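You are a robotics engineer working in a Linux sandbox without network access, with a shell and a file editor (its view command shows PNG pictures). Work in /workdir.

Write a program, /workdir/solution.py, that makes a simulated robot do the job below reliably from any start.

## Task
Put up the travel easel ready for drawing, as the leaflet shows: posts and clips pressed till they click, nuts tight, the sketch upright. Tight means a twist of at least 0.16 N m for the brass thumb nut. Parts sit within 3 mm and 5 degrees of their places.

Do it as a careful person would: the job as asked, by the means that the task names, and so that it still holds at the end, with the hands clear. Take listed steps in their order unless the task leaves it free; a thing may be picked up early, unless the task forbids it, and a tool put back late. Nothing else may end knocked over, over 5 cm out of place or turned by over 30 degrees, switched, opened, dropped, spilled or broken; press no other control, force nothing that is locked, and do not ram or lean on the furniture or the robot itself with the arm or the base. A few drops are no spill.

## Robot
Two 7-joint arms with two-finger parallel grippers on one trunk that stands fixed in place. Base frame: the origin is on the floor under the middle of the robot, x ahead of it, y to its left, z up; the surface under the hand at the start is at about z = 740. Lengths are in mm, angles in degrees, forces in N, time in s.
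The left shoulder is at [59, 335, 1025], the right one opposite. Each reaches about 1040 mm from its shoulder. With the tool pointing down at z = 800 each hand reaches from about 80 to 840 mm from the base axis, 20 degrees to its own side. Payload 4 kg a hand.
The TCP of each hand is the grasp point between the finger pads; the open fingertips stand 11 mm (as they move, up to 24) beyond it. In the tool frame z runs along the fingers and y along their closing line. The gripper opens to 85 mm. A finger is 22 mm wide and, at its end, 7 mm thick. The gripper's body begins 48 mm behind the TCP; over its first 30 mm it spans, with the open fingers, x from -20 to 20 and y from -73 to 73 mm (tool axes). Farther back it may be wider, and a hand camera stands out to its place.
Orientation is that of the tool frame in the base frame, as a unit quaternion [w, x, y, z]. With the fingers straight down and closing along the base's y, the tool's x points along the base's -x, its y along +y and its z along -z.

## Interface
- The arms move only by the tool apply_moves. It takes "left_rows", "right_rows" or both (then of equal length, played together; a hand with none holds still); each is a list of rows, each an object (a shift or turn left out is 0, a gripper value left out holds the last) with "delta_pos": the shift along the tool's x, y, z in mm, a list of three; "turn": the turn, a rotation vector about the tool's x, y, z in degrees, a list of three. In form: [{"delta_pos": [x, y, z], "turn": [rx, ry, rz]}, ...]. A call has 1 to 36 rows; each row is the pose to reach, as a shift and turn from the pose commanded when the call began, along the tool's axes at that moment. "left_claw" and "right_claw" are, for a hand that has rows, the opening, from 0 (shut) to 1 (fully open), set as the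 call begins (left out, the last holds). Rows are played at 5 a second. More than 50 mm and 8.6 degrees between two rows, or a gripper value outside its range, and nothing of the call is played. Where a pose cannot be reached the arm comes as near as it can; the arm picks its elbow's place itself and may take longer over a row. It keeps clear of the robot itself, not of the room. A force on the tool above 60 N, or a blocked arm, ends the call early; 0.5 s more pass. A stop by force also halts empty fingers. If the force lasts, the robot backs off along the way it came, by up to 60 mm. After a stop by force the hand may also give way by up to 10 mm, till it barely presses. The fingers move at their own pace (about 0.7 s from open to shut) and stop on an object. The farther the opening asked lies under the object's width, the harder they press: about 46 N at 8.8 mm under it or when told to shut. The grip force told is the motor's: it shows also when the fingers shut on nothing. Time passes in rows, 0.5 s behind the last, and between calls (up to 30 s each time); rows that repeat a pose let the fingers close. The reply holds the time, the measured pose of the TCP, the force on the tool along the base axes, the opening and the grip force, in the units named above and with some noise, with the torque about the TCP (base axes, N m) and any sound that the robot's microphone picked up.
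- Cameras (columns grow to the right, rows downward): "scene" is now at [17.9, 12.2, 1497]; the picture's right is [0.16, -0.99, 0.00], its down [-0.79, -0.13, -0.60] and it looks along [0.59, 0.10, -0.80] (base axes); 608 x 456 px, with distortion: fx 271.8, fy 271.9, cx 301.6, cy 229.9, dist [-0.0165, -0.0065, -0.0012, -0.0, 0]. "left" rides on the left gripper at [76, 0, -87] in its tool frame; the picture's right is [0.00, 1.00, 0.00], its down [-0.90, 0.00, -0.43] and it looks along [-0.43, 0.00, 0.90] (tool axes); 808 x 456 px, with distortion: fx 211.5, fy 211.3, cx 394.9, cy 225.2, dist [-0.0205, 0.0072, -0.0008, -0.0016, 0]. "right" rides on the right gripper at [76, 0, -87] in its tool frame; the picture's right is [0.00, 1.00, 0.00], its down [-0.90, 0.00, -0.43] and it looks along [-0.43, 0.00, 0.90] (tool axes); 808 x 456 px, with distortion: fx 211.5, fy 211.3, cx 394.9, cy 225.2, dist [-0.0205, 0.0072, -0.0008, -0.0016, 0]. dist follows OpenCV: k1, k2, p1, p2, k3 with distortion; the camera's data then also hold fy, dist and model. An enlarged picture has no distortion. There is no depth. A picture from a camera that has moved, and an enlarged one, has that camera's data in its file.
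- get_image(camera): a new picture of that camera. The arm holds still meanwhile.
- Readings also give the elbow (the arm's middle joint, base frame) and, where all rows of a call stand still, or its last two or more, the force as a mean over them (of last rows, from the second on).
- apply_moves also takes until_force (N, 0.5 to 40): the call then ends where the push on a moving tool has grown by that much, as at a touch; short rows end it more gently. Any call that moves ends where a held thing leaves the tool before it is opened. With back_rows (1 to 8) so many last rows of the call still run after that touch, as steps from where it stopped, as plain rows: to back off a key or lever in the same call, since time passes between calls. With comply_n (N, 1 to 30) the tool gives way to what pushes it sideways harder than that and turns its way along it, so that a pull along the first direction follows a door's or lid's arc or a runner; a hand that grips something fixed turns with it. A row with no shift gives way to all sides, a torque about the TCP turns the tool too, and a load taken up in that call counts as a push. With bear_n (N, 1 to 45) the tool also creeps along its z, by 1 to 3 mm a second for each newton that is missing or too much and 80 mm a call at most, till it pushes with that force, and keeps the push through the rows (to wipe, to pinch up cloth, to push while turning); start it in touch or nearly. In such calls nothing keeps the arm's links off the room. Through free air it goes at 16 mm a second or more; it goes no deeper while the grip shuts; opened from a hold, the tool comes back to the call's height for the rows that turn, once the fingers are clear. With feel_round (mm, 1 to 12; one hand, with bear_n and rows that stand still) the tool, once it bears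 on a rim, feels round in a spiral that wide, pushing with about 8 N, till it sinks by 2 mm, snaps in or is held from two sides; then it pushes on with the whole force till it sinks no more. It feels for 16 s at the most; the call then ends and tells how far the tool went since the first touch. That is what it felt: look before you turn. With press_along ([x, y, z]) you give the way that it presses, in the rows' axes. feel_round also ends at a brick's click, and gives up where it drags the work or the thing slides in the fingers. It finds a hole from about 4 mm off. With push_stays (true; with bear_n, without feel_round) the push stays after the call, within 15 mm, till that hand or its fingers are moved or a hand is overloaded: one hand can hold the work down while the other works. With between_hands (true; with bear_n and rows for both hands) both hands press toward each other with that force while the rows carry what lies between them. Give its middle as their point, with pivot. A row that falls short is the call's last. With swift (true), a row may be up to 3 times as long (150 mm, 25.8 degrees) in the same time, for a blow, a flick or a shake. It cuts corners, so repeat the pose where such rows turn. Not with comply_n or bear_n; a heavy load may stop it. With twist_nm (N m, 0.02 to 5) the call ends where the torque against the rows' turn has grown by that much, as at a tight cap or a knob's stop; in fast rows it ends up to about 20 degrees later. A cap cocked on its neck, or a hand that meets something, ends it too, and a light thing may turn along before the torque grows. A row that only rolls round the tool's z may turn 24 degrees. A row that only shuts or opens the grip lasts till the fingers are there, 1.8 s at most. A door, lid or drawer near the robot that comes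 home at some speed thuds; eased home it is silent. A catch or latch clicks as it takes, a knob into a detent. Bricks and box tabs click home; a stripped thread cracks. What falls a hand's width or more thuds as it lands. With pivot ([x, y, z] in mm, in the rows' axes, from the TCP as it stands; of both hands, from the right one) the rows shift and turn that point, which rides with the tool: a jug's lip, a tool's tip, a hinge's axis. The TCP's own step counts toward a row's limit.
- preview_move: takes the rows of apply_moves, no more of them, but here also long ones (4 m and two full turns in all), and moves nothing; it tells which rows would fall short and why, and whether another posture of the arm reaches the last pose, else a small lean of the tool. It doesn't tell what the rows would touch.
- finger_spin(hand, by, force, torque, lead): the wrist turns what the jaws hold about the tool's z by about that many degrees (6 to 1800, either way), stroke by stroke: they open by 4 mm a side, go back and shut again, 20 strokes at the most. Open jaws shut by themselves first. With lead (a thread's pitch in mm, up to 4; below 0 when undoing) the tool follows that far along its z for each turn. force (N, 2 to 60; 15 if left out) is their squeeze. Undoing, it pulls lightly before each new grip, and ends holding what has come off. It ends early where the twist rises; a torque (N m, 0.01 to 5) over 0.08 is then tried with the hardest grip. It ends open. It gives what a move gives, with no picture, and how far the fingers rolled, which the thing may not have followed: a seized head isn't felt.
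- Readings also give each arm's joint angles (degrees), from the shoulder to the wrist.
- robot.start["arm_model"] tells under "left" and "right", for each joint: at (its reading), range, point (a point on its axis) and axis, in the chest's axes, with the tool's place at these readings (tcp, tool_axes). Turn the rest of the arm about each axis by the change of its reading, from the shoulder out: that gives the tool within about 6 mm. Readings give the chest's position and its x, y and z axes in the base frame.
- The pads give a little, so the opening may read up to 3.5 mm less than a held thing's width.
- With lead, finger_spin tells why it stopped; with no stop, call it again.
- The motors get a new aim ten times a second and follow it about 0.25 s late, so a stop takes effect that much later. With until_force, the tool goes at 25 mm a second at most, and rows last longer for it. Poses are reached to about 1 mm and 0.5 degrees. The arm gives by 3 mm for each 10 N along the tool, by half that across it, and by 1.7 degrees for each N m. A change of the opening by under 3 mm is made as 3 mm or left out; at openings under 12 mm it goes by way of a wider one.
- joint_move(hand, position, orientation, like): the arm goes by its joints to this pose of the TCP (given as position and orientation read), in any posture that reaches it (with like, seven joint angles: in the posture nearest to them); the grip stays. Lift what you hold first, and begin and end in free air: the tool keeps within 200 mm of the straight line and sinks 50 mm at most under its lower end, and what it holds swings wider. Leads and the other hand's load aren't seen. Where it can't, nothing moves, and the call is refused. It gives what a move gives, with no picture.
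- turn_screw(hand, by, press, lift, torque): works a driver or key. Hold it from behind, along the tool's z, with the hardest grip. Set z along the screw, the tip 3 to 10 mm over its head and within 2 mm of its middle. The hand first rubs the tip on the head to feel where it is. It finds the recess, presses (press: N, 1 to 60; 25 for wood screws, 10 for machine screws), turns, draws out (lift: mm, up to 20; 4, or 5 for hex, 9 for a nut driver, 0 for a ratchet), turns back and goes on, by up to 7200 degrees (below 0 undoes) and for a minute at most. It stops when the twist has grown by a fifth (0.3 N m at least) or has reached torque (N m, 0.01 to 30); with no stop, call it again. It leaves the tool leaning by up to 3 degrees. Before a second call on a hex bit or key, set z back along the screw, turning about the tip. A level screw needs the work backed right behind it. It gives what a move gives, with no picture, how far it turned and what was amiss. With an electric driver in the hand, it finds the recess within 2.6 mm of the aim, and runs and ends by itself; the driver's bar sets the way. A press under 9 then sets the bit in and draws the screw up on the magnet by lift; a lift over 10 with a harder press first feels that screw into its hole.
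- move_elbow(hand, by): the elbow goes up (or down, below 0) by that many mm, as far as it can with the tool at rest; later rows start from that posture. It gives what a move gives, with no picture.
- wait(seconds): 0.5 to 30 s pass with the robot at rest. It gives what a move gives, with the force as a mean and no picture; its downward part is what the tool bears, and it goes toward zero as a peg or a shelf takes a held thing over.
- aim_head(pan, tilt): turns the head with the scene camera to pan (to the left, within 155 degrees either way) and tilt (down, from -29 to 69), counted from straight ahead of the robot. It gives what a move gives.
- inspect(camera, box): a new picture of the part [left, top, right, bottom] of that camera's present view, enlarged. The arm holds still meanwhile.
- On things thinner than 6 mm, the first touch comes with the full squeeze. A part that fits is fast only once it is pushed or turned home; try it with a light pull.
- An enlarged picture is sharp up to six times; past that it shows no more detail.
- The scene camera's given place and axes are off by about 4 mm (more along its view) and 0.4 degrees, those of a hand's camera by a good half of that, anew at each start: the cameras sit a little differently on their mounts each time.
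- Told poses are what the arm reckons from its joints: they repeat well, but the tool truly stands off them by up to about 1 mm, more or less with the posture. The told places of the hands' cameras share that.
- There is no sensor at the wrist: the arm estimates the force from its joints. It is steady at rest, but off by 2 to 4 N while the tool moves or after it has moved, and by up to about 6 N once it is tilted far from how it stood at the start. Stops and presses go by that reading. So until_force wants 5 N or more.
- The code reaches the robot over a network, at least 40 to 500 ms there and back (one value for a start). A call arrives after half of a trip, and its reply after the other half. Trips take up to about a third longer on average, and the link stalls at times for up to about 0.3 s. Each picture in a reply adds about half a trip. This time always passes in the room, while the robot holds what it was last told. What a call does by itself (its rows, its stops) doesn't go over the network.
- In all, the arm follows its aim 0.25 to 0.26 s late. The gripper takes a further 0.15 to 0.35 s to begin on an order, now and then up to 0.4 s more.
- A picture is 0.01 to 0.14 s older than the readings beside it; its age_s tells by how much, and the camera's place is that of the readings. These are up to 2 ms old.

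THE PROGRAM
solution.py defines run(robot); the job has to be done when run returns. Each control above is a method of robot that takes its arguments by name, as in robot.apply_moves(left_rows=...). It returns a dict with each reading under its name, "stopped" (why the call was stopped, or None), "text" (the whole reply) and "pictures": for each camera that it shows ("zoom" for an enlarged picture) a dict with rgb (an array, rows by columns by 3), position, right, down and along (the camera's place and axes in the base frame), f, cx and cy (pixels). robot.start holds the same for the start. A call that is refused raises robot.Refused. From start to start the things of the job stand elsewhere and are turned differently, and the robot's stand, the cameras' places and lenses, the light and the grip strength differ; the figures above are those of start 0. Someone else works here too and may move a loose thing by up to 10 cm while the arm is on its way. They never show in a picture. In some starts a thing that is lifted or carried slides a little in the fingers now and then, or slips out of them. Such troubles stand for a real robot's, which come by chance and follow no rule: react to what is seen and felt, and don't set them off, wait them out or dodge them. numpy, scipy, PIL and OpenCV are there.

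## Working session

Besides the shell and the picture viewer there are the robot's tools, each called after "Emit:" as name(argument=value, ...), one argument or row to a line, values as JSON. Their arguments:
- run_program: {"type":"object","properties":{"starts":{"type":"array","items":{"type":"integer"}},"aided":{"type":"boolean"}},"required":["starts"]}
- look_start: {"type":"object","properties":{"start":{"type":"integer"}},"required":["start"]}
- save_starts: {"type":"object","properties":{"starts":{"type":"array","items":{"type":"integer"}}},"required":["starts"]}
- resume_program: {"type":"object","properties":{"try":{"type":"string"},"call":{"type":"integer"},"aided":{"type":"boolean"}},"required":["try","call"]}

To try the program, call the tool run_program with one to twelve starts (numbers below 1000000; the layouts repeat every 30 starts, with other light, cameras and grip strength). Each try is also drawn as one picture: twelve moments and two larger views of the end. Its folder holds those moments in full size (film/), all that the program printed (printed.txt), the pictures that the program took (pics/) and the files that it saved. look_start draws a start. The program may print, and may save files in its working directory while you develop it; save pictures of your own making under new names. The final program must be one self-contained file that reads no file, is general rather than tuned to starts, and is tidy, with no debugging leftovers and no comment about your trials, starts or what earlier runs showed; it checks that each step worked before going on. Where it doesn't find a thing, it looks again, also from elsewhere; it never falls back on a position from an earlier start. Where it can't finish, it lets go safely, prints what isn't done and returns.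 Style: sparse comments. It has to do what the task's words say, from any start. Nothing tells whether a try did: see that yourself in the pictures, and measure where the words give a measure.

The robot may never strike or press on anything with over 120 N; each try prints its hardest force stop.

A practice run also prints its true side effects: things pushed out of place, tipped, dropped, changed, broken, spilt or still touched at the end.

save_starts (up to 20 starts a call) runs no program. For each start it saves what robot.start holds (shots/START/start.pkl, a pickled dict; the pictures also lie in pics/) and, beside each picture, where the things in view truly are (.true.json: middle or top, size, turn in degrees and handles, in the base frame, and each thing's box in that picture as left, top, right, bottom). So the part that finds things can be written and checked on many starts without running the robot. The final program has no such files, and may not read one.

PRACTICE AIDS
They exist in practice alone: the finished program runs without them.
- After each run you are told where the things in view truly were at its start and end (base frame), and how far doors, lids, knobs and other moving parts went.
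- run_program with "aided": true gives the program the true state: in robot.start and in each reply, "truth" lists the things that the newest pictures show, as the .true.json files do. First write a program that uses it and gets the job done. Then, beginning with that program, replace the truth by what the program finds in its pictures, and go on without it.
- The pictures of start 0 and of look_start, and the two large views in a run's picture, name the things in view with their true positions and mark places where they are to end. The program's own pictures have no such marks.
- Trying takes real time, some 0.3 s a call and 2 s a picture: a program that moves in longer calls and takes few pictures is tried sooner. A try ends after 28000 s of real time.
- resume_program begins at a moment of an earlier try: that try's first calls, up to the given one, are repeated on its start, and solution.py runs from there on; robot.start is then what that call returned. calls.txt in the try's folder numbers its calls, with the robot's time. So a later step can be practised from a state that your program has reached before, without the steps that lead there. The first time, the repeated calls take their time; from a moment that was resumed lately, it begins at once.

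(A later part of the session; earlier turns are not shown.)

```bash
cd /workdir/dev; for f in build.py z_trace.py sabotage.py dry.py dry30.py truth.py mc.py t7.py checks.py lg.sh lg2.sh ed.py; do echo "#### $f"; cat $f; done; cat /tmp/pre.py
```

```text
#### build.py
"""build.py final | dev [until] [run_dir first]"""
import sys, os, pickle, base64, zlib, glob
D=os.path.dirname(os.path.abspath(__file__))
src=''.join(open(f).read() for f in sorted(glob.glob(D+'/[a-j]_*.py')))
if sys.argv[1]!='final':
    until=int(sys.argv[2]) if len(sys.argv)>2 else 99
    resume,first='',0
    if len(sys.argv)>3:
        first=int(sys.argv[4]); raw=open(f'{D}/../runs/{sys.argv[3]}/state{first}.pkl','rb').read()
        resume=base64.b64encode(zlib.compress(raw)).decode(); print('resume', sys.argv[3], 'call', pickle.loads(raw)['n'])
    src+=f"\nUNTIL, FIRST, RESUME = {until}, {first}, {resume!r}\n"+open(D+'/z_trace.py').read()
    if os.path.exists(D+'/y_extra.py'): src+=open(D+'/y_extra.py').read()
compile(src,'solution.py','exec')
open(D+'/../solution.py','w').write(src); print(len(src.splitlines()),'lines')
#### z_trace.py


# ---------------------------------------------------------------- DEV TRACE (not in the final program)
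import pickle, base64, time, traceback, os, sys, zlib
np.set_printoptions(precision=1, suppress=True, linewidth=200)
_L = dict(n=0, pic=0, f=None, views=[], fits=[], t0=time.time(), step='')
def log(*a):
    if _L['f'] is None: _L['f'] = open('log.txt', 'w')
    print(*a, file=_L['f'], flush=True)
def _p(T): return f"{np.round(T[:3,3],1)} r{np.round(rotvec(T),1)}"
_call = Rig.call
def _traced_call(self, method, **a):
    _L['n'] += 1
    try:
        r = _call(self, method, **a)
    except Trouble as e:
        _L['n'] -= 1
        log('   refused', method, e); raise
    if method != 'inspect':
        opts = {k: (len(v) if 'rows' in k else np.round(v, 2).tolist() if not isinstance(v, str) else v) for k, v in a.items()}
        s = f"   #{_L['n']} {method} {opts}"
        side = a.get('hand') or ('left' if 'left_rows' in a else 'right' if 'right_rows' in a else None)
        if side and 'left_position' in r:
            s += f" t{r['time_s']:.0f} p{r[side+'_position']} F{r[side+'_wrist_force']} w{r[side+'_width']} g{r[side+'_gripper_force']} j{[round(x) for x in r[side+'_joint angles']]}".replace(', ', ',')
        if r.get('stopped'): s += f" STOP {r['stopped']}"
        extra = [l for l in r['text'].splitlines() if not l.startswith(('time_s', 'left_', 'right_', 'chest', 'head pan', 'left joints', 'right joints'))]
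        if extra and not (method == 'preview_move' and 'short' not in r['text']): s += ' | ' + ' / '.join(extra)[:420]
        log(s)
    return r
Rig.call = _traced_call
def _overlay(view, items, name):
    im = np.clip(view.image * 140, 0, 255).astype('u1')[..., ::-1].copy()
    for k, (sh, T) in enumerate(items):
        rows, outl, *_ = visible_edges(view, sh, T, [(s, t, 0) for j, (s, t) in enumerate(items) if j != k])
        for p, o in zip(view.project(carry(T, rows[:, :3]))[0], outl):
            cv2.circle(im, tuple((p * 16).astype(int)), 14, (0, 255, 0) if o else (255, 0, 255), -1, cv2.LINE_AA, 4)
    cv2.imwrite(f"v{_L['n']:04d}_{name.replace(' ', '_')}.jpg", im, [cv2.IMWRITE_JPEG_QUALITY, 88])
_look = Hand.look
def _traced_look(self, *a, **k):
    v = _look(self, *a, **k); _L['views'].append((v, _L['n']))
    if hasattr(_L['w'], 'table'): pickle.dump(dict(_state(_L['w']), hand=self.name, place=v.place), open(f"look{_L['n']}.pkl", 'wb'))
    return v
Hand.look = _traced_look
_fit = Fit.__init__
def _traced_fit(self, shape, *a, **k):
    _fit(self, shape, *a, **k); self.shape = shape; _L['fits'].append(self)
Fit.__init__ = _traced_fit
def _state(w):
    t = w.table
    kinds = {id(s): k for k, s in SHAPES.items()}
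    return dict(v=1, things=[(x.kind, x.pose, x.upset, t.things.index(x.carrier) if x.carrier in t.things else None, x.slot) for x in t.things],
                members=[(kinds[id(s)], T) for s, T in t.members], spots=t.seen_spots, head=w.head_error, sightings=w.sightings, greys=w.rig.greys,
                lenses={n: dict(f=p['f'], cx=p['cx'], cy=p['cy'], shape=p['rgb'].shape) for n, p in w.rig.lenses.items()},
                last={k: v for k, v in w.rig.last.items() if k not in ('pictures', 'text', 'truth')}, n=_L['n'],
                hands=[(h.mount, t.things.index(h.thing) if h.thing in t.things else None, h.held) for h in w.hands])
def _restore(w, s):
    t = w.table
    t.things = [Thing(k) for k, *_ in s['things']]
    for x, (k, T, lying, c, slot) in zip(t.things, s['things']):
        x.pose, x.upset, x.carrier, x.slot = T, lying and s.get("v", 0) > 0, None if c is None else t.things[c], slot
    t.easel = w.easel = t.things[0]
    t.members = [(SHAPES[k], T) for k, T in s['members']]
    if len(t.members) > 1: t.easel.shape = Shape.union(t.members)
    t.seen_spots, w.head_error, w.sightings = s['spots'], s['head'], s.get('sightings', [])
    for h, (m, k, held) in zip(w.hands, s['hands']):
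        h.mount, h.thing, h.held = m, None if k is None else t.things[k], held
def _dump(w, name):
    items = w.table.others() + [(h.thing.shape, h.pose @ h.held) for h in w.hands if h.thing and h.held is not None]
    for v, n in _L['views']:
        keep, _L['n'] = _L['n'], n
        _overlay(v, items, name); _L['n'] = keep
    _L['views'] = []
def _wrap(cls, name, after=None):
    f = getattr(cls, name)
    def g(self, *a, **k):
        what = ' '.join(str(getattr(x, 'name', None) or getattr(x, 'kind', '')) for x in a)
        log(f"> {name} {what}")
        if name != 'put': _L['fits'] = []
        try:
            r = f(self, *a, **k)
        except Trouble as e:
            log(f"! {name}: {e}"); _dump(self, 'fail_' + name); raise
        finally:
            if name in ('measure_load', 'measure_easel', 'check', 'locate', 'verify', 'take'):
                log('     fits', ' '.join(f'{x.support:.2f}/{x.tint:.2f}' for x in _L['fits'][:14]))
        if after: after(self, r, *a)
        return r
    setattr(cls, name, g)
_line = Hand.feel
def _traced_feel(self, *a, **k):
    if _L['views']: _dump(_L['w'], 'pre')
    r = _line(self, *a, **k); log(f'     feel left {r:.1f}'); return r
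Hand.feel = _traced_feel
def _after_load(w, r, hand, *a): log('     held', _p(hand.held))
def _after_easel(w, r, *a): log('     easel', _p(w.easel.pose)); _dump(w, 'easel')
def _after_take(w, r, hand, *a): log('     took', r, _p(hand.held) if hand.thing else ''); _dump(w, 'take')
def _after_check(w, r, *a):
    f = _L['fits'][-1]; log('     check', a[0].name, 'off', round(float(r), 1), np.round(f.change, 1), round(f.support, 2), round(f.tint, 2))
    _dump(w, 'check')
for _n, _a in dict(take=_after_take, measure_load=_after_load, measure_easel=_after_easel, insert=None, lay_down=None, let_go=None,
                   find_lost=None, check=_after_check, put=None, fasten_clip=None, fasten_nut=None, aim=None, fasten_post=None, fasten_pad=None, fasten_board=None, survey=None, send_home=None).items():
    if hasattr(Builder, _n): _wrap(Builder, _n, _a)
_plan = Plan.__init__
def _traced_plan(self, *a, **k):
    t = time.time(); _plan(self, *a, **k)
    log(f"   plan {self.thing.kind} at {np.round(self.thing.pose[:3,3])} cost {self.cost:.1f} {time.time()-t:.1f}s", [(int(s), int(e), 'LR'[h], int(self.grips.leans[g]), round(float(self.costs[s, h, g]), 1), round(float(self.costs[e, h, g]), 1)) for s, e, h, g in self.legs])
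Plan.__init__ = _traced_plan
_init, _stock, _put = Builder.__init__, Builder.take_stock, Builder.put
class _Done(BaseException): pass
def _traced_init(self, robot):
    _L['w'] = self
    if not RESUME: return _init(self, robot)
    s = pickle.loads(zlib.decompress(base64.b64decode(RESUME)))
    def rig_init(rig, robot):
        rig.robot, rig.last, rig.greys, rig.catches = robot, s['last'], s['greys'], 0
        rig.lenses = {n: dict(p, rgb=np.zeros(p['shape'], 'u1')) for n, p in s['lenses'].items()}
    Rig.__init__ = rig_init
    _init(self, robot); _restore(self, s); _L['n'] = s['n']
def _traced_stock(self):
    if not RESUME:
        _stock(self); _dump(self, 'stock')
        log('missing', [x.kind for x in self.table.things if x.pose is None])
        for x in self.table.known(): log('  ', x.kind, np.round(carry(x.pose, x.shape.middle)), round(heading(x.pose[:3, 0])))
def _traced_put(self, seat, *a, **k):
    k0 = [s.name for s in STEPS].index(seat.name)
    if k0 < FIRST: return True
    if not os.path.exists(f'state{k0}.pkl'): pickle.dump(_state(self), open(f'state{k0}.pkl', 'wb'))
    if k0 >= UNTIL: raise _Done()
    log(f"=== step {k0} {seat.name} call {_L['n']} real {time.time()-_L['t0']:.0f}")
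    return _put(self, seat, *a, **k)
Builder.__init__, Builder.take_stock, Builder.put = _traced_init, _traced_stock, _traced_put
_run = run
def run(robot):
    try:
        _run(robot)
    except _Done:
        pass
    except Exception:
        print(traceback.format_exc()[-900:]); log(traceback.format_exc())
    w = _L['w']
    pickle.dump(_state(w), open('state_end.pkl', 'wb'))
    if not os.path.exists(f'state{len(w.table.members)-1}.pkl') and not any(h.thing for h in w.hands):
        pickle.dump(_state(w), open(f'state{len(w.table.members)-1}.pkl', 'wb'))
    print(f"on easel: {len(w.table.members)-1}, calls {_L['n']}, real {time.time()-_L['t0']:.0f} s")
#### sabotage.py

# ---- DEV: simulated slips
import random
_S = dict(rng=None, todo=False, on=False)
_follow0, _put0, _travel0 = Hand.follow, Builder.put, Worker.travel
def _sab_put(self, seat):
    k = [s.name for s in STEPS].index(seat.name)
    if _S['rng'] is None: _S['rng'] = random.Random(int(self.rig.last['time_s'] * 1000) + int(self.easel.pose[0, 3] * 100))
    _S['todo'] = k in SAB and _S['rng'].random() < SAB_P
    ok = _put0(self, seat)
    if not ok and k in (8, 9, 12, 13, 14, 15):
        print('FAILED', seat.name)
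        for t in self.table.lacks(): self.table.things.remove(t)
        return True
    return ok
def _sab_travel(self, hand, *a, **k):
    _S['on'] = True
    try: return _travel0(self, hand, *a, **k)
    finally: _S['on'] = False
def _sab_follow(self, poses, width=None):
    if _S['on'] and _S['todo'] and self.thing and len(poses) > 3:
        _S['todo'] = False
        k = _S['rng'].randrange(1, len(poses))
        _follow0(self, poses[:k], width)
        lost, self.thing = self.thing, None
        at = carry(self.pose @ self.held, lost.shape.middle)
        log('SABOTAGE', lost.kind, at.round(), k, len(poses)); print('dropped', lost.kind, at.round(), 'E', carry(inv(_L['w'].easel.pose), at).round())
        self.move(poses[k:k + 3] + poses[k:k + 3][-1:] * 2, self.width + 6)
        self.jaws(0)
        lost.fallen = True
        lost.last = laid(lost.shape, self.pose @ self.held) if lost.lying else lost.last
        raise Trouble(f'the {lost.kind} slipped out')
    return _follow0(self, poses, width)
Builder.put, Worker.travel, Hand.follow = _sab_put, _sab_travel, _sab_follow
#### dry.py
"""dry.py run_dir... : kinematic dry run of the job from a saved state0 (perfect vision, min-norm IK)."""
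import sys, time, pickle, numpy as np
exec(open('/workdir/dev/tools.py').read())
AM=pickle.load(open('/workdir/shots/0/start.pkl','rb'))['arm_model']
class Arm:
    def __init__(s,n):
        m=AM[n]; s.at,s.ax,s.pt,s.rg=(np.array(m[k],float) for k in ('at','axis','point','range'))
        s.T0=np.eye(4); s.T0[:3,:3]=np.array(m['tool_axes']).T; s.T0[:3,3]=m['tcp']; s.T0=frame(s.T0[:3,3],s.T0[:3,1],s.T0[:3,2]); s.q=s.at.copy(); s.w=85.
    def fk(s,q):
        R=Rotation.from_rotvec(unit(s.ax)*(q-s.at)[:,None],degrees=True).as_matrix(); M=shift(z=1024.6); A=[];P=[]
        for r,a,p in zip(R,s.ax,s.pt):
            A.append(M[:3,:3]@a); P.append(carry(M,p)); S=np.eye(4); S[:3,:3]=r; S[:3,3]=p-r@p; M=M@S
        T=M@s.T0; A=np.array(A); return T,np.vstack([np.cross(A,T[:3,3]-np.array(P)).T/400,A.T])
    def ik(s,q,G,n=12):
        for _ in range(n):
            T,J=s.fk(q); e=np.r_[(G-T)[:3,3]/400,np.radians(rotvec(G@inv(T)))]
            if np.abs(e).max()<5e-4: break
            free=np.ones(7)
            for _ in range(2):
                Jf=J*free; d=np.degrees(Jf.T@np.linalg.solve(Jf@Jf.T+1e-4*np.eye(6),e)); d*=min(1,10/np.abs(d).max())
                bad=(q+d<s.rg[:,0])|(q+d>s.rg[:,1])
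                if not bad.any(): break
                free[bad]=0
            q=np.clip(q+d,*s.rg.T)
        return q,max(apart(s.fk(q)[0],G))
    def play(s,rows):
        T=s.fk(s.q)[0]; q=s.q; worst=0; Q=[]
        for r in rows:
            q,e=s.ik(q,T@pose(r['delta_pos'],r['turn'])); worst=max(worst,e); Q.append(q)
        return q,worst,np.array(Q)
class Fake:
    class Refused(Exception): pass
    def __init__(s): s.arms={n:Arm(n) for n in ('left','right')}; s.n=0; s.ext=np.zeros(7); s.minj2=99; s.jm=0; s.short=0
    def reply(s,text='',stopped=None):
        r={'text':text,'stopped':stopped,'chest position':[0,0,1024.6]}
        for n,a in s.arms.items():
            T=a.fk(a.q)[0]; x,y,z,w=Rotation.from_matrix(T[:3,:3]).as_quat()
            r.update({n+'_position':T[:3,3],n+'_orientation':[w,x,y,z],n+'_width':a.w,n+'_wrist_force':[0,0,0],n+'_joint angles':a.q})
        return r
    def preview_move(s,**k):
        (n,rows),=k.items(); e=s.arms[n[:-5]].play(rows)[1]; s.short+=e>3
        return {'text':'short' if e>3 else ''}
    def apply_moves(s,**k):
        s.n+=1; n='left' if 'left_rows' in k else 'right'; a=s.arms[n]; rows=k[n+'_rows']
        assert 1<=len(rows)<=36,len(rows)
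        P=[np.eye(4)]+[pose(r['delta_pos'],r['turn']) for r in rows]
        for A,B in zip(P,P[1:]): d,t=apart(A,B); assert d<50 and t<8.6,(d,t)
        a.q,e,Q=a.play(rows); s.ext=np.maximum(s.ext,np.abs(Q).max(0)); s.minj2=min(s.minj2,Q[:,1].min())
        if n+'_claw' in k:
            w=85*k[n+'_claw']; a.w=s.between if w<s.between<a.w+1 else w
        return s.reply('heard: snap' if k.get('bear_n',0)>20 else '')
    between=-1
    def finger_spin(s,**k): s.arms[k['hand']].w=34; return s.reply('rose to the torque','twist')
    def aim_head(s,**k): return s.reply()
    def joint_move(s,hand,position,orientation,like):
        w,x,y,z=orientation; a=s.arms[hand]; s.jm+=1
        a.q=a.ik(np.array(like,float),pose(position,Rotation.from_quat([x,y,z,w]).as_rotvec(degrees=True)),60)[0]; return s.reply()
class Fit:
    def __init__(s,shape,T,*a,**k): s.pose,s.good,s.support,s.score=T,True,1,1
def best_fit(kind,shape,T,*a,**k): return Fit(shape,T)
Table.search=lambda *a:None
class V: place=shift(0,0,1500)
Hand.look=lambda s,p:V
Worker.survey=lambda s:(s.park(),_fl(s.table,V))
def _fl(s,v,*a):
    for t in s.things:
        if t.pose is None and t.last is not None: t.pose=t.last
Table.find_lost=_fl
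_take=Worker.take
def take(s,hand,thing,grip,width):
    s.rig.robot.between=width; s.legs+=1
    try: return _take(s,hand,thing,grip,width)
    finally: s.rig.robot.between=-1
Worker.take=take
_plan=Plan.__init__
def plan(s,*a,**k): _plan(s,*a,**k); PL.append(s)
Plan.__init__=plan
def dry(state,name,first=0,verbose=False,edit=None):
    global PL
    w=worker(state); f=Fake(); w.rig.robot=f; w.rig.catches=0; w.part=None; w.tried=None
    if edit: edit(w)
    for h in w.hands: h.untangle(h.home)
    f.jm=0; out=[]; t0=time.time()
    miss=[t.kind for t in w.table.things if t.pose is None]
    for seat in STEPS[first:]:
        w.legs=0; PL=[]; ok=w.put(seat)
        c=[p.cost for p in PL[:len([t for t in w.table.things if t.kind==seat.kind])+ok]]
        out.append(f"{min(c or [-1]):.0f}"+"'"*(w.legs-1)+('' if ok else 'X'))
        if verbose: print(seat.name,ok,w.legs,[h.reading('joint angles').round() for h in w.hands])
        if not ok: break
    print(name,' '.join(out),'| j',f.ext.round().astype(int),'minJ2',round(f.minj2),'jm',f.jm,'short',f.short,f'{time.time()-t0:.0f}s',miss or '',flush=True)
if __name__=='__main__':
    for r in sys.argv[1:]: dry(pickle.load(open(f'/workdir/runs/{r}/state0.pkl','rb')),r)
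#### dry30.py
import sys
sys.path.insert(0,'/workdir/dev')
from truth import truth_state
L=[int(a) for a in sys.argv[1:]]; sys.argv=sys.argv[:1]
exec(open('/workdir/dev/dry.py').read())
for l in L: dry(truth_state(l),l)
#### truth.py
from tools import *
NAMES={'base':'easel base','rail':'cross rail','arm':'easel arm','ledge':'ledge','board':'board','pad':'pad','pencil':'pencil','eraser':'eraser','bottle':'bottle','short post':'short','tall post':'tall','nut':'nut'}
def truth_state(l):
    s=pickle.load(open('/workdir/runs/021_start9/state0.pkl','rb')); w=worker(s)
    d=json.load(open(sorted(glob.glob(f'/workdir/shots/{l}/pics/*scene*.true.json'))[0])); L=[v for v in d.values() if isinstance(v,list)][0]
    by={}
    for t in w.table.things:
        t.pose=None; by.setdefault(t.kind,[]).append(t)
        if t.kind in NAMES:
            c=next(x for x in L if NAMES[t.kind] in x['name']); L.remove(c)
            R=turn(Z,c['yaw']+{'eraser':90,'short post':155}.get(t.kind,0))
            R=R@{'short post':turn(Y,90),'board':UPRIGHT,'pad':UPRIGHT}.get(t.kind,np.eye(4))
            t.pose=shift(*c['centre'])@R@shift(*-t.shape.middle)
            if t.carrier is None: t.pose=laid(t.shape,t.pose)
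    for k in ('rack','cradle'):
        r=w.table.riders(by[k][0])[0]; T=r.pose@inv(r.slot); by[k][0].pose=frame(np.r_[T[:2,3],TABLE],T[:3,1],Z)
    a,b=(t.pose[:3,3] for t in by['tall post']); by['holder'][0].pose=pose(np.r_[((a+b)/2)[:2],TABLE],Z*heading(b-a))
    w.table.seen_spots=[t.middle[:2] for t in w.table.known()]
    for t,p in zip(by['clip'],w.table.free_spots(20,70,10)[3:]): t.pose=shift(*p)@usual_rest('clip')
    by['leaflet'][0].pose=pose((w.easel.pose[0,3]+180,w.easel.pose[1,3],TABLE),Z*-90)
    s['things']=[(x.kind,x.pose,*o[2:]) for x,o in zip(w.table.things,s['things'])]; s['v']=0; s['spots']=w.table.seen_spots
    return s
if __name__=='__main__':
    for l in range(30):
        w=worker(truth_state(l)); out=[]
        for th in w.table.known():
            if th.kind in GRIPS:
                ar=Surroundings(w.table,th); G=GRIPS[th.kind]
                pc=np.array([pose_cost(h,th.pose@G.poses,Z*35) for h in w.hands]).min(0)+G.costs/2
                best=np.inf
                for k in np.argsort(pc):
                    if pc[k]>=best: break
                    best=min(best,pc[k]+ar.grip_cost(th.pose@G.poses[k],G.widths[k]))
                if best>2.5: out.append(f'{th.kind} {best:.1f}')
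        print(l,out,flush=True)
#### mc.py
"""mc.py kinds... : planner coverage for dropped parts"""
import sys; sys.path.insert(0,'/workdir/dev')
from truth import *
import time
rng=np.random.default_rng(1)
def scene(l,k):
    w=worker(truth_state(l)); t=w.table
    for seat in STEPS[:k]: t.attach(next(x for x in t.things if x.kind==seat.kind),seat.place)
    th=next(x for x in t.things if x.kind==STEPS[k].kind); th.carrier=None
    return w,th
if __name__=='__main__':
  for kind in sys.argv[2:]:
    k=[s.kind for s in STEPS].index(kind)
    for rest in distinct_rests(kind):
        res=[]; t0=time.time()
        for l in range(int(sys.argv[1])):
            w,th=scene(l*7%30,k); a,b=th.middle,carry(w.easel.pose@STEPS[k].place,th.shape.middle)
            for _ in range(60):
                p=a+(b-a)*rng.random()+rng.normal(0,25,3); T=shift(p[0],p[1],TABLE)@turn(Z,heading(th.pose[:3,0])+rng.normal(0,8) if th.shape.radius>80 else rng.random()*360)@rest
                if all(gap(th.shape,T,o.cloud())>0 and gap(o.shape,o.pose,carry(T,[th.shape.middle]))>0 for o in w.table.known(th)): break
            else: continue
            th.pose=T
            try: p=w.plan([th],STEPS[k]); res.append(f'{len(p.legs)}')
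            except Trouble:
                near=min(w.table.known(th),key=lambda o:gap(th.shape,T,o.cloud())); res.append(f'X({near.kind[:4]}{gap(th.shape,T,near.cloud()):.0f})')
        print(kind,rest[2,:3].round(2),' '.join(res),f'{time.time()-t0:.0f}s',flush=True)
#### t7.py
"""find everything in the first overview of each run; compare with state0"""
from tools import *
import time
for run in sys.argv[1:]:
    v=overview(run,overviews(run)[0]); w=worker(pickle.load(open(f'../runs/{run}/state0.pkl','rb')))
    v.place=v.place@inv(w.head_error)
    t=Table(); t0=time.time(); fits=[]
    t.find_lost(v); out=[]
    for x in t.things:
        if x.pose is None: out.append(f'{x.kind} MISSING'); continue
        ref=[o for o in w.table.known() if o.kind==x.kind]
        d=min([np.linalg.norm(o.middle-x.middle) for o in ref] or [999])
        f=Fit(x.shape,x.pose,[v],t.others(x,x.carrier),(6,6,4,.5,.5,6),reach=6 if x.kind=="leaflet" else 2)
        if d>16 or f.score<0.6: out.append(f"{x.kind} {f.support:.2f}/{f.tint:.2f}"+(f' OFF {x.middle.round()[:2]}' if d>16 else ''))
    print(run,f'{time.time()-t0:.0f}s',', '.join(out),flush=True)
#### checks.py
import sys,re,glob,numpy as np,collections
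np.set_printoptions(precision=1,suppress=True,linewidth=200)
D=collections.defaultdict(list)
for f in sorted(sum((glob.glob(f'../runs/{p}*/log.txt') for p in sys.argv[1:]),[])):
    for m in re.finditer(r'check the (.*?) off (\S+) \[(.*?)\] (\S+) (\S+)',open(f).read()):
        D[m[1]].append([float(m[2]),*map(float,m[3].split()),float(m[4]),float(m[5])])
for k,v in D.items():
    v=np.array(v); g=v[v[:,0]<3]
    print(f'{k:17}',len(g),'/',len(v),'off',g[:,0].mean().round(1),g[:,0].max(),'d',np.median(g[:,1:7],0),'sup',np.sort(g[:,7])[:3].tolist(),'tint',g[:,8].min())
#### lg.sh
#!/bin/bash
# lg.sh run [from-pattern] : compact log
cd /workdir/runs/$1; awk -v p="${2:-=== step}" 'index($0,p){f=1} f' log.txt | grep -v "^  File\|^    [a-z~_]\|preview_move {'[a-z_]*': [0-9]*}$" | sed "s/apply_moves //; s/'//g; s/left_rows: /L/; s/right_rows: /R/; s/left_claw/claw/; s/right_claw/claw/" | cut -c1-${3:-230}
#### lg2.sh
#!/bin/bash
# lg2.sh run from to : terse log between call numbers
cd /workdir/runs/$1; awk -v a="$2" -v b="$3" '$1 ~ /^#/ && substr($1,2)+0 >= a {f=1} f{ if ($1 ~ /^#/ && substr($1,2)+0 > b) exit; print}' log.txt | grep -v "^  File\|^    [a-z~_]\|preview_move {'[a-z_]*': [0-9]*}$\|^> \(measure\|let_go\|put\|insert\|check\)" | sed "s/apply_moves //; s/'//g; s/left_rows: /L/; s/right_rows: /R/; s/left_claw/claw/; s/right_claw/claw/; s/ t[0-9]* p/ p/; s/the commanded pose is now the measured one//g; s/the force on the tool changed by as much as was asked/touch/g; s/| stopped in row.*touch;//; s/stopped in row//; s/^  *//" | if [ -z "$5" ]; then sed 's/ j\[[-0-9,]*\]//'; else cat; fi | cut -c1-${4:-200}
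#### ed.py
def sub(f,a,b,n=1):
    s=open(f).read(); assert s.count(a)>=1,(f,a); open(f,'w').write(s.replace(a,b,n))
def between(f,a,b,new):
    s=open(f).read(); i=s.index(a); j=s.index(b,i) if b else len(s); open(f,'w').write(s[:i]+new+s[j:])
exec(open('/workdir/dev/tools.py').read().replace("os.path.dirname(os.path.abspath(__file__))","'/workdir/dev'"))
def looks(run): return sorted(int(f.split('look')[1][:-4]) for f in glob.glob(f'/workdir/runs/{run}/look*.pkl'))
def crop(v,mid,r=22,size=380,items=()):
    uv,d=v.project(mid); h=r*v.f/d; s=size/(2*h)
    M=np.array([[s,0,size/2-s*uv[0]],[0,s,size/2-s*uv[1]]])
    im=cv2.warpAffine(np.clip(v.image*150,0,255).astype('u1')[...,::-1],M,(size,size),flags=cv2.INTER_CUBIC)
    for sh,T in items:
        rows,outl,*_=visible_edges(v,sh,T,[])
        for p,o in zip(v.project(carry(T,rows[:,:3]))[0]@M[:,:2].T+M[:,2],outl): cv2.circle(im,tuple((p*16).astype(int)),14,(0,255,0) if o else (255,0,255),-1,cv2.LINE_AA,4)
    cv2.putText(im,f'{angle(v.place[:3,3]-mid,Z):.0f}deg {d:.0f}mm',(3,13),0,0.5,(0,255,255),1)
    return im
```

```bash
cd /workdir/dev; cat tools.py; cat /tmp/mc1.txt | head -40; ls ../runs | tail -30; df -h /workdir | tail -1
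```

```text
import sys, os, json, pickle, glob
D=os.path.dirname(os.path.abspath(__file__))
for f in sorted(os.path.basename(x) for x in glob.glob(D+'/[a-j]_*.py')):
    exec(compile(open(os.path.join(D,f)).read(),f,'exec'))
np.set_printoptions(precision=2,suppress=True,linewidth=160)
def loadpic(f):
    c=json.load(open(f[:-4]+'.json')); c={k:(np.array(v) if isinstance(v,list) else v) for k,v in c.items()}
    c['rgb']=cv2.imread(f)[...,::-1].copy(); return c
def mkview(f,corr=np.eye(4),grey=(118,121,124)):
    c=loadpic(f); v=View(c,frame(c['position'],c['down'],c['along'])@corr,grey); v.rgb=c['rgb']; return v
def overlay(view,items,scale=1,crop=True,rot=False,gain=1.3,pad=25):
    im=np.clip(view.image*120*gain,0,255).astype('u1')[...,::-1].copy() if not hasattr(view,'rgb') else np.clip(view.rgb[...,::-1]*float(gain),0,255).astype('u1')
    im=cv2.resize(im,None,fx=scale,fy=scale,interpolation=cv2.INTER_CUBIC); U=[]
    for k,(sh,T) in enumerate(items):
        rows,outl,*_=visible_edges(view,sh,T,[(s,t,0) for j,(s,t) in enumerate(items) if j!=k])
        uv=(view.project(carry(T,rows[:,:3]))[0]+0.5)*scale-0.5; U.append(uv)
        for p,o in zip(uv,outl): cv2.circle(im,tuple((p*16).astype(int)),12,(0,255,0) if o else (255,0,255),-1,cv2.LINE_AA,4)
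    U=np.vstack(U) if U else []
    if crop and len(U):
        a=np.maximum(U.min(0)-pad,0).astype(int); b=(U.max(0)+pad).astype(int); im=im[a[1]:b[1],a[0]:b[0]]
    return np.ascontiguousarray(im[::-1,::-1]) if rot else im
def tile(ims,W=1600,out='/tmp/a.png'):
    rows=[[]]; w=0
    for i in ims:
        i=i[:,:W]
        if w+i.shape[1]>W: rows.append([]); w=0
        rows[-1].append(i); w+=i.shape[1]+3
    R=[]
    for r in rows:
        if not r: continue
        H=max(i.shape[0] for i in r); m=np.hstack([np.pad(i,((0,H-i.shape[0]+3),(0,3),(0,0))) for i in r])[:,:W]
        R.append(np.pad(m,((0,0),(0,W-m.shape[1]),(0,0))))
    cv2.imwrite(out,np.vstack(R))
def show(T): return f"{np.round(T[:3,3],2)} yaw {heading(T[:3,0]):.2f} tilt {angle(T[:3,2],Z):.2f}"
def survey(s,run='009'):
    d=pickle.load(open(f'../runs/{run}_start{s}/survey.pkl','rb')); v=View(d['p'],camera_pose(d['p']),d['greys']['scene']); return v
COL=dict(wood=(0,110,255),pale=(160,255,255),brass=(0,255,0),blue=(255,0,0),green=(0,120,0),black=(255,0,255),white=(255,255,255),dark=(255,0,255))
def tintmap(v): return np.clip(sum(v.tints[k][...,None]*np.array(COL[k]) for k in v.tints if k in COL),0,255).astype('u1')
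_tr=open(os.path.join(D,'z_trace.py')).read()
exec(_tr[_tr.index('def _restore'):_tr.index('def _dump')])
def worker(s):
    w=Builder.__new__(Builder); rig=w.rig=Rig.__new__(Rig); rig.last,rig.greys=s['last'],s['greys']
    w.hands=[Hand(rig,n) for n in ('left','right')]; w.table=Table(); w.failed=[]; _restore(w,s); return w
def at(run,n):
    s=pickle.load(open(f'{D}/../runs/{run}/look{n}.pkl','rb')); w=worker(s); hand=w.hands[s['hand']=='right']
    v=View(loadpic(picfile(run,n)),s['place'],s['greys'][s['hand']])
    v.blockers=[(gripper(round(hand.width),False),hand.pose,1.5)]
    return w,hand,v
def picfile(run,n):
    calls=[int(l.split()[0]) for l in open(f'{D}/../runs/{run}/calls.txt') if l.split()[-1]=='inspect']
    files=sorted(glob.glob(f'{D}/../runs/{run}/pics/*_zoom.png'),key=lambda f:int(os.path.basename(f).split('_')[0]))
    return files[calls.index(n)-len(calls)]
def resid(view,shape,T,others=(),scale=2,reach=0.9,pad=20,gain=1.3):
    im=cv2.resize(np.clip(view.image*120*gain,0,255).astype('u1')[...,::-1],None,fx=scale,fy=scale,interpolation=cv2.INTER_CUBIC)
    pts,planes,weight,pixel,*_=find_edges(view,shape,T,[(s,a,0.6) for s,a in others],reach)
    P=carry(T,pts); miss=(P*planes[:,:3]).sum(1)+planes[:,3]; uv=(view.project(P)[0]+.5)*scale-.5
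    for p,m,w,px in zip(uv,miss,weight,pixel):
        c=(255,0,0) if w==0 else (0,255,0) if abs(m)<np.hypot(.4,1.2*px) else (0,0,255)
        cv2.circle(im,tuple((p*16).astype(int)),20 if w!=0.35 else 12,c,-1,cv2.LINE_AA,4)
    a=np.maximum(uv.min(0)-pad,0).astype(int); b=(uv.max(0)+pad).astype(int); return im[a[1]:b[1],a[0]:b[0]]
def overviews(run):
    """call numbers of the first picture of each overview"""
    L=[l.split() for l in open(f'{D}/../runs/{run}/calls.txt')]
    return [int(l[0])+1 for l in L if l[-1]=='aim_head']
def overview(run,n,state=0):
    s=pickle.load(open(f'{D}/../runs/{run}/state{state}.pkl','rb'))
    p=stitch([loadpic(picfile(run,n+k)) for k in range(6)])
    return View(p,camera_pose(p)@s['head'],s['greys']['scene'])
nut [0. 0. 1.] 1 1 1 1 1 1 1 2 1 1 11s
nut [ 0.75 -0.12  0.66] X(crad19) 2 1 X(penc4) X(crad12) 2 X(crad3) X(penc1) X(clip6) 2 23s
nut [0.99 0.16 0.  ] X(crad3) X(eras28) X(hold1) X(crad5) X(base8) 2 3 X(penc4) X(clip6) 3 18s
nut [ 0.  0. -1.] 3 X(base40) 3 X(base5) X(penc9) X(base7) 3 X(nut16) X(base8) 3 14s
clip [ 0.  -0.1  1. ] 2 X(base1) X(base3) 2 X(base1) X(base0) X(base7) X(base26) X(base2) X(base27) 33s
clip [1. 0. 0.] 3 X(leaf13) X(base13) X(base13) 3 X(base9) X(base15) X(base4) X(base1) X(crad0) 21s
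clip [0. 1. 0.] 2 X(leaf2) X(base12) 2 X(base4) X(base8) X(base18) 2 2 2 56s
clip [ 0. -1.  0.] 2 X(base13) X(base26) 2 X(base26) X(base26) X(base9) X(base40) X(base1) X(base19) 26s
eraser [0. 0. 1.] 1 1 1 2 1 1 1 1 1 1 13s
eraser [1. 0. 0.] 2 1 2 2 2 1 1 X(base2) X(base10) X(penc27) 12s
eraser [ 0. -1.  0.] X(hold12) X(base40) 2 2 2 2 X(base40) 2 X(base13) 2 15s
bottle [0. 0. 1.] 1 1 1 1 1 1 1 1 1 1 17s
bottle [ 0.99 -0.16  0.  ] 1 X(base40) 1 X(base40) 1 X(leaf13) 1 X(leaf10) 1 X(base19) 14s
bottle [ 0.  0. -1.] X(base0) X(hold18) X(base40) X(base24) X(base40) X(leaf17) X(hold21) X(base9) X(hold4) X(leaf1) 15s
pencil [0. 0. 1.] 1 X(base18) X(crad9) X(base0) X(crad24) X(base3) X(base0) 1 X(base0) X(crad2) 13s
pencil [1. 0. 0.] 1 1 1 1 1 1 1 1 1 1 12s
021_start30
021_start9
022_start15
022_start19
022_start2
022_start25
023_start10
023_start3
023_start4
023_start5
023_start55
023_start6
023_start7
023_start8
024_start12
024_start13
024_start14
024_start16
024_start17
024_start20
024_start21
024_start48
025_start22
025_start23
025_start26
025_start28
025_start29
025_start37
025_start57
025_start85
/dev/vda        252G  3.7G   78G   5% /
```

```bash
cd /workdir/dev; cat slips.py; python slips.py 2>&1 | tail -50; for r in ../runs/02[1-5]*; do echo "$(basename $r): $(grep -v '^on easel' $r/printed.txt | tr '\n' ';' | cut -c1-400)"; done
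```

```text
import sys,re,glob,numpy as np
P=lambda s:np.array([float(x) for x in re.search(r' p\[(.*?)\]',s)[1].split(',')])
for f in sorted(sum((glob.glob(f'../runs/{p}*/log.txt') for p in sys.argv[1:]),[])):
    L=open(f).read().split('\n')
    for i,l in enumerate(L):
        if 'left the tool' in l and l.startswith('   #'):
            t=max(k for k in range(i) if L[k].startswith('> take'))
            g=max(k for k in range(t,i) if 'feel left' in L[k] and k<t+12)+1
            kind=' '.join(L[t].split()[3:]); nxt=[x.strip()[:60] for x in L[i:i+120] if x.startswith('   plan '+kind)][:2]
            pre=[x.strip()[:42] for x in L[max(t-3,0):t] if x.startswith('   plan '+kind)]
            tt=lambda s:int(re.search(r' t(\d+) ',s)[1])
            print(f.split('/')[2],kind,'dt',tt(l)-tt(L[g]),'moved',(P(l)-P(L[g])).round(),re.search(r'row \d+',l)[0],'of',re.search(r"rows': (\d+)",l)[1],'thud' in l+L[i+1]+L[i+2],[x[5+len(kind):] for x in pre],'->',[x[5+len(kind):40] for x in nxt])
021_start11: the bottle: it is not in its place;The easel is ready.;
021_start24: the rail: the rail did not come between the fingers;the pad: it is not in its place;The easel is ready.;
021_start30: the left short post: the short post did not come between the fingers;the rail: the rail cannot be gripped;the rail: the rail cannot be gripped;the rail: the rail cannot be gripped;the rail: the rail cannot be gripped;the rail: the rail cannot be gripped;the rail: the rail cannot be gripped;the rail: the rail cannot be gripped;the rail: the rail cannot be gripped;Not done: the rail, the left arm, t
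021_start9: the rail: the rail cannot be gripped;the right clip: it is not fast;The easel is ready.;
022_start15: the left nut: the right hand stopped short: None;The easel is ready.;
022_start19: the bottle: the bottle slipped out;The easel is ready.;
022_start2: The easel is ready.;
022_start25: the right clip: the clip is not where it was;the right clip: the clip cannot be gripped;the right clip: the clip cannot be gripped;the right clip: the clip cannot be gripped;the right clip: the clip cannot be gripped;the right clip: the clip cannot be gripped;the right clip: the clip cannot be gripped;the right clip: the clip cannot be gripped;Not done: the right clip, the eraser, the bottle, the 
023_start10: the right arm: the arm slipped out;the eraser: the eraser slipped out;The easel is ready.;
023_start3: The easel is ready.;
023_start4: the left clip: it is not fast;The easel is ready.;
023_start5: the right clip: the easel is not where it was;the eraser: the eraser slipped out;The easel is ready.;
023_start55: the left clip: it is not in its place;the left clip: the clip did not come between the fingers;the left clip: the easel is not where it was;the right clip: the clip cannot be gripped;the right clip: the right hand stopped short: stopped in row 3 (right hand): the force on the tool passed its limit at 76 N (the readings are from after the stop); the commanded pose is now the measured one;the right 
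023_start6: The easel is ready.;
023_start7: the right clip: the clip slipped out;the right clip: it is not in its place;the right clip: the clip is not where it was;the right clip: the clip cannot be gripped;the right clip: the clip cannot be gripped;the right clip: the clip cannot be gripped;the right clip: the clip cannot be gripped;the right clip: the clip cannot be gripped;Not done: the right clip, the eraser, the bottle, the pencil.;
023_start8: the left clip: the easel is not where it was;The easel is ready.;
024_start12: the rail: the rail is not where it was;the pad: the pad slipped out;the pad: the pad is not to be seen;the pad: the pad is not to be seen;the pad: the pad is not to be seen;the pad: the pad is not to be seen;the pad: the pad is not to be seen;the pad: the pad is not to be seen;the pad: the pad is not to be seen;Not done: the pad, the left clip, the right clip, the eraser, the bottle, the pencil.;
024_start13: dropped clip [ 615. -298.  812.] E [312. 148.  72.];the left clip: the clip slipped out;dropped clip [ 594. -221.  935.] E [243. 117. 195.];the right clip: the clip slipped out;dropped eraser [ 420. -193.  853.] E [235. -60. 115.];the eraser: the eraser slipped out;dropped bottle [ 420. -135.  855.] E [177. -66. 115.];the bottle: the bottle slipped out;dropped pencil [338.  61. 820.] E [ -11. -166
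024_start14: the right arm: the easel is not where it was;the board: the board slipped out;dropped clip [ 357. -168.  964.] E [ 336. -146.  224.];the left clip: the clip slipped out;the right clip: the clip cannot be gripped;the right clip: the clip cannot be gripped;the right clip: the clip cannot be gripped;the right clip: the clip cannot be gripped;the right clip: the clip cannot be gripped;the right clip: 
024_start16: the ledge: the ledge slipped out;the pad: the pad slipped out;dropped clip [ 505. -344.  827.] E [ 424. -125.   87.];the left clip: the clip slipped out;the left clip: the clip did not come between the fingers;dropped clip [ 376. -269.  827.] E [ 339. -255.   89.];the right clip: the clip slipped out;the right clip: the clip is not to be seen;the right clip: the clip is not to be seen;the right cl
024_start17: the right nut: the nut cannot be gripped;dropped clip [ 547. -299.  839.] E [449.  15.  99.];the right clip: the clip slipped out;dropped bottle [ 692. -313.  856.] E [448. 166. 116.];the bottle: the bottle slipped out;The easel is ready.;
024_start20: the right short post: the short post did not come between the fingers;the right short post: the short post slipped out;the right arm: the arm slipped out;dropped clip [ 650. -170.  789.] E [275. -26.  51.];the left clip: the clip slipped out;dropped clip [ 434. -141.  794.] E [ 191. -229.   57.];the right clip: the clip slipped out;dropped bottle [ 780. -335.  833.] E [471.  52.  93.];the bottle: 
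024_start21: dropped clip [ 662. -113.  851.] E [146. 151. 111.];the right clip: the clip slipped out;the eraser: the eraser is not in the hand as it was taken;dropped pencil [381.  10. 821.] E [  28. -127.   81.];the pencil: the pencil slipped out;the pencil: the pencil cannot be gripped;the pencil: the pencil cannot be gripped;the pencil: the pencil cannot be gripped;the pencil: the pencil cannot be gripped;
024_start48: the right nut: the nut slipped out;the right nut: it is not in its place;the right nut: it is not in its place;the right nut: it is not in its place;the right nut: it is not in its place;the right nut: it is not in its place;the right nut: it is not in its place;the right nut: it is not in its place;FAILED the right nut;the board: it is not in its place;the pad: it is not in its place;dropped clip
025_start22: The easel is ready.;
025_start23: the board: the board slipped out;the left clip: it is not in its place;the right clip: the easel is not where it was;the right clip: the easel is not where it was;the bottle: the bottle slipped out;The easel is ready.;
025_start26: The easel is ready.;
025_start28: The easel is ready.;
025_start29: the right nut: the nut cannot be gripped;the right clip: the clip did not come between the fingers;the right clip: it is not in its place;The easel is ready.;
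025_start37: the left short post: the short post did not come between the fingers;the eraser: the eraser slipped out;The easel is ready.;
025_start57: The easel is ready.;
025_start85: the ledge: the ledge cannot be gripped;the ledge: the ledge cannot be gripped;the ledge: the ledge cannot be gripped;the ledge: the ledge cannot be gripped;the ledge: the ledge cannot be gripped;the ledge: the ledge cannot be gripped;the ledge: the ledge cannot be gripped;the ledge: the ledge cannot be gripped;Not done: the ledge, the left nut, the right nut, the board, the pad, the left clip, the
```

View /workdir/start0/pics/000_scene.png

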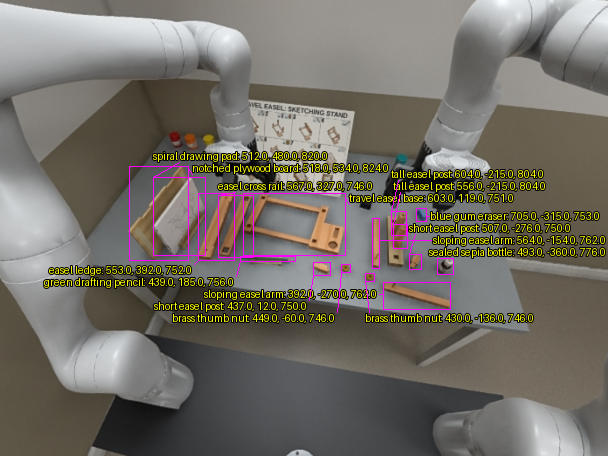

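```bash
cd /workdir/dev; python slips.py 019 020 021 022 023 024 025 2>&1 | cut -c1-250
```

```text
022_start19 bottle dt 2 moved [-1.  1. 35.] row 5 of 5 False [' at [624. -85. 740.] cost 0.3 0'] -> [' at [620. -91. 740.] cost 1.0']
023_start10 arm dt 2 moved [ 0.  1. 34.] row 4 of 5 False [' at [ 526. -202.  740.] cost 2.0 0'] -> [' at [ 527. -201.  740.] cost 1.2']
023_start10 eraser dt 4 moved [-78. 116. 101.] row 8 of 18 True [' at [ 714. -341.  740.] cost 0.'] -> [' at [ 653. -260.  740.] cost ']
023_start5 eraser dt 13 moved [ 96. 115.  19.] row 7 of 14 False [' at [ 345. -128.  740.] cost 0.'] -> []
023_start7 clip dt 4 moved [ -0.  -0. 195.] row 5 of 21 False [' at [ 665. -256.  750.] cost 0.2 '] -> [' at [ 667. -378.  765.] cost 6.', ' at [ 665. -244.  765.] cost 2.']
024_start12 pad dt 4 moved [ -0.  -0. 173.] row 4 of 18 False [' at [662. 513. 746.] cost 0.2 0.0s'] -> []
024_start14 board dt 1 moved [-0.  0. 35.] row 5 of 5 False [' at [548. 577. 746.] cost 1.6 0.'] -> [' at [547. 576. 746.] cost 1.8 ']
024_start16 ledge dt 3 moved [ -0.  -2. 144.] row 4 of 18 False [' at [496. 341. 740.] cost 0.9 0.'] -> [' at [503. 319. 740.] cost 1.4 ']
024_start16 pad dt 2 moved [ 0.  0. 35.] row 5 of 5 False [' at [512. 459. 746.] cost 0.4 0.0s'] -> [' at [511. 458. 746.] cost 0.4 0.']
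024_start20 short post dt 4 moved [-91. 176.  80.] row 8 of 19 False [' at [ 679. -507.  750.] cos'] -> [' at [ 646. -339.  750.] c', ' at [456. -38. 750.] cost']
024_start20 arm dt 3 moved [  3.  10. 123.] row 4 of 10 False [' at [ 580. -139.  740.] cost 1.1 0'] -> [' at [ 579. -135.  740.] cost 1.0', ' at [ 579. -134.  740.] cost 1.1']
Traceback (most recent call last):
  File "/workdir/dev/slips.py", line 8, in <module>
    g=max(k for k in range(t,i) if 'feel left' in L[k] and k<t+12)+1
      ~~~^^^^^^^^^^^^^^^^^^^^^^^^^^^^^^^^^^^^^^^^^^^^^^^^^^^^^^^^^
ValueError: max() iterable argument is empty
```

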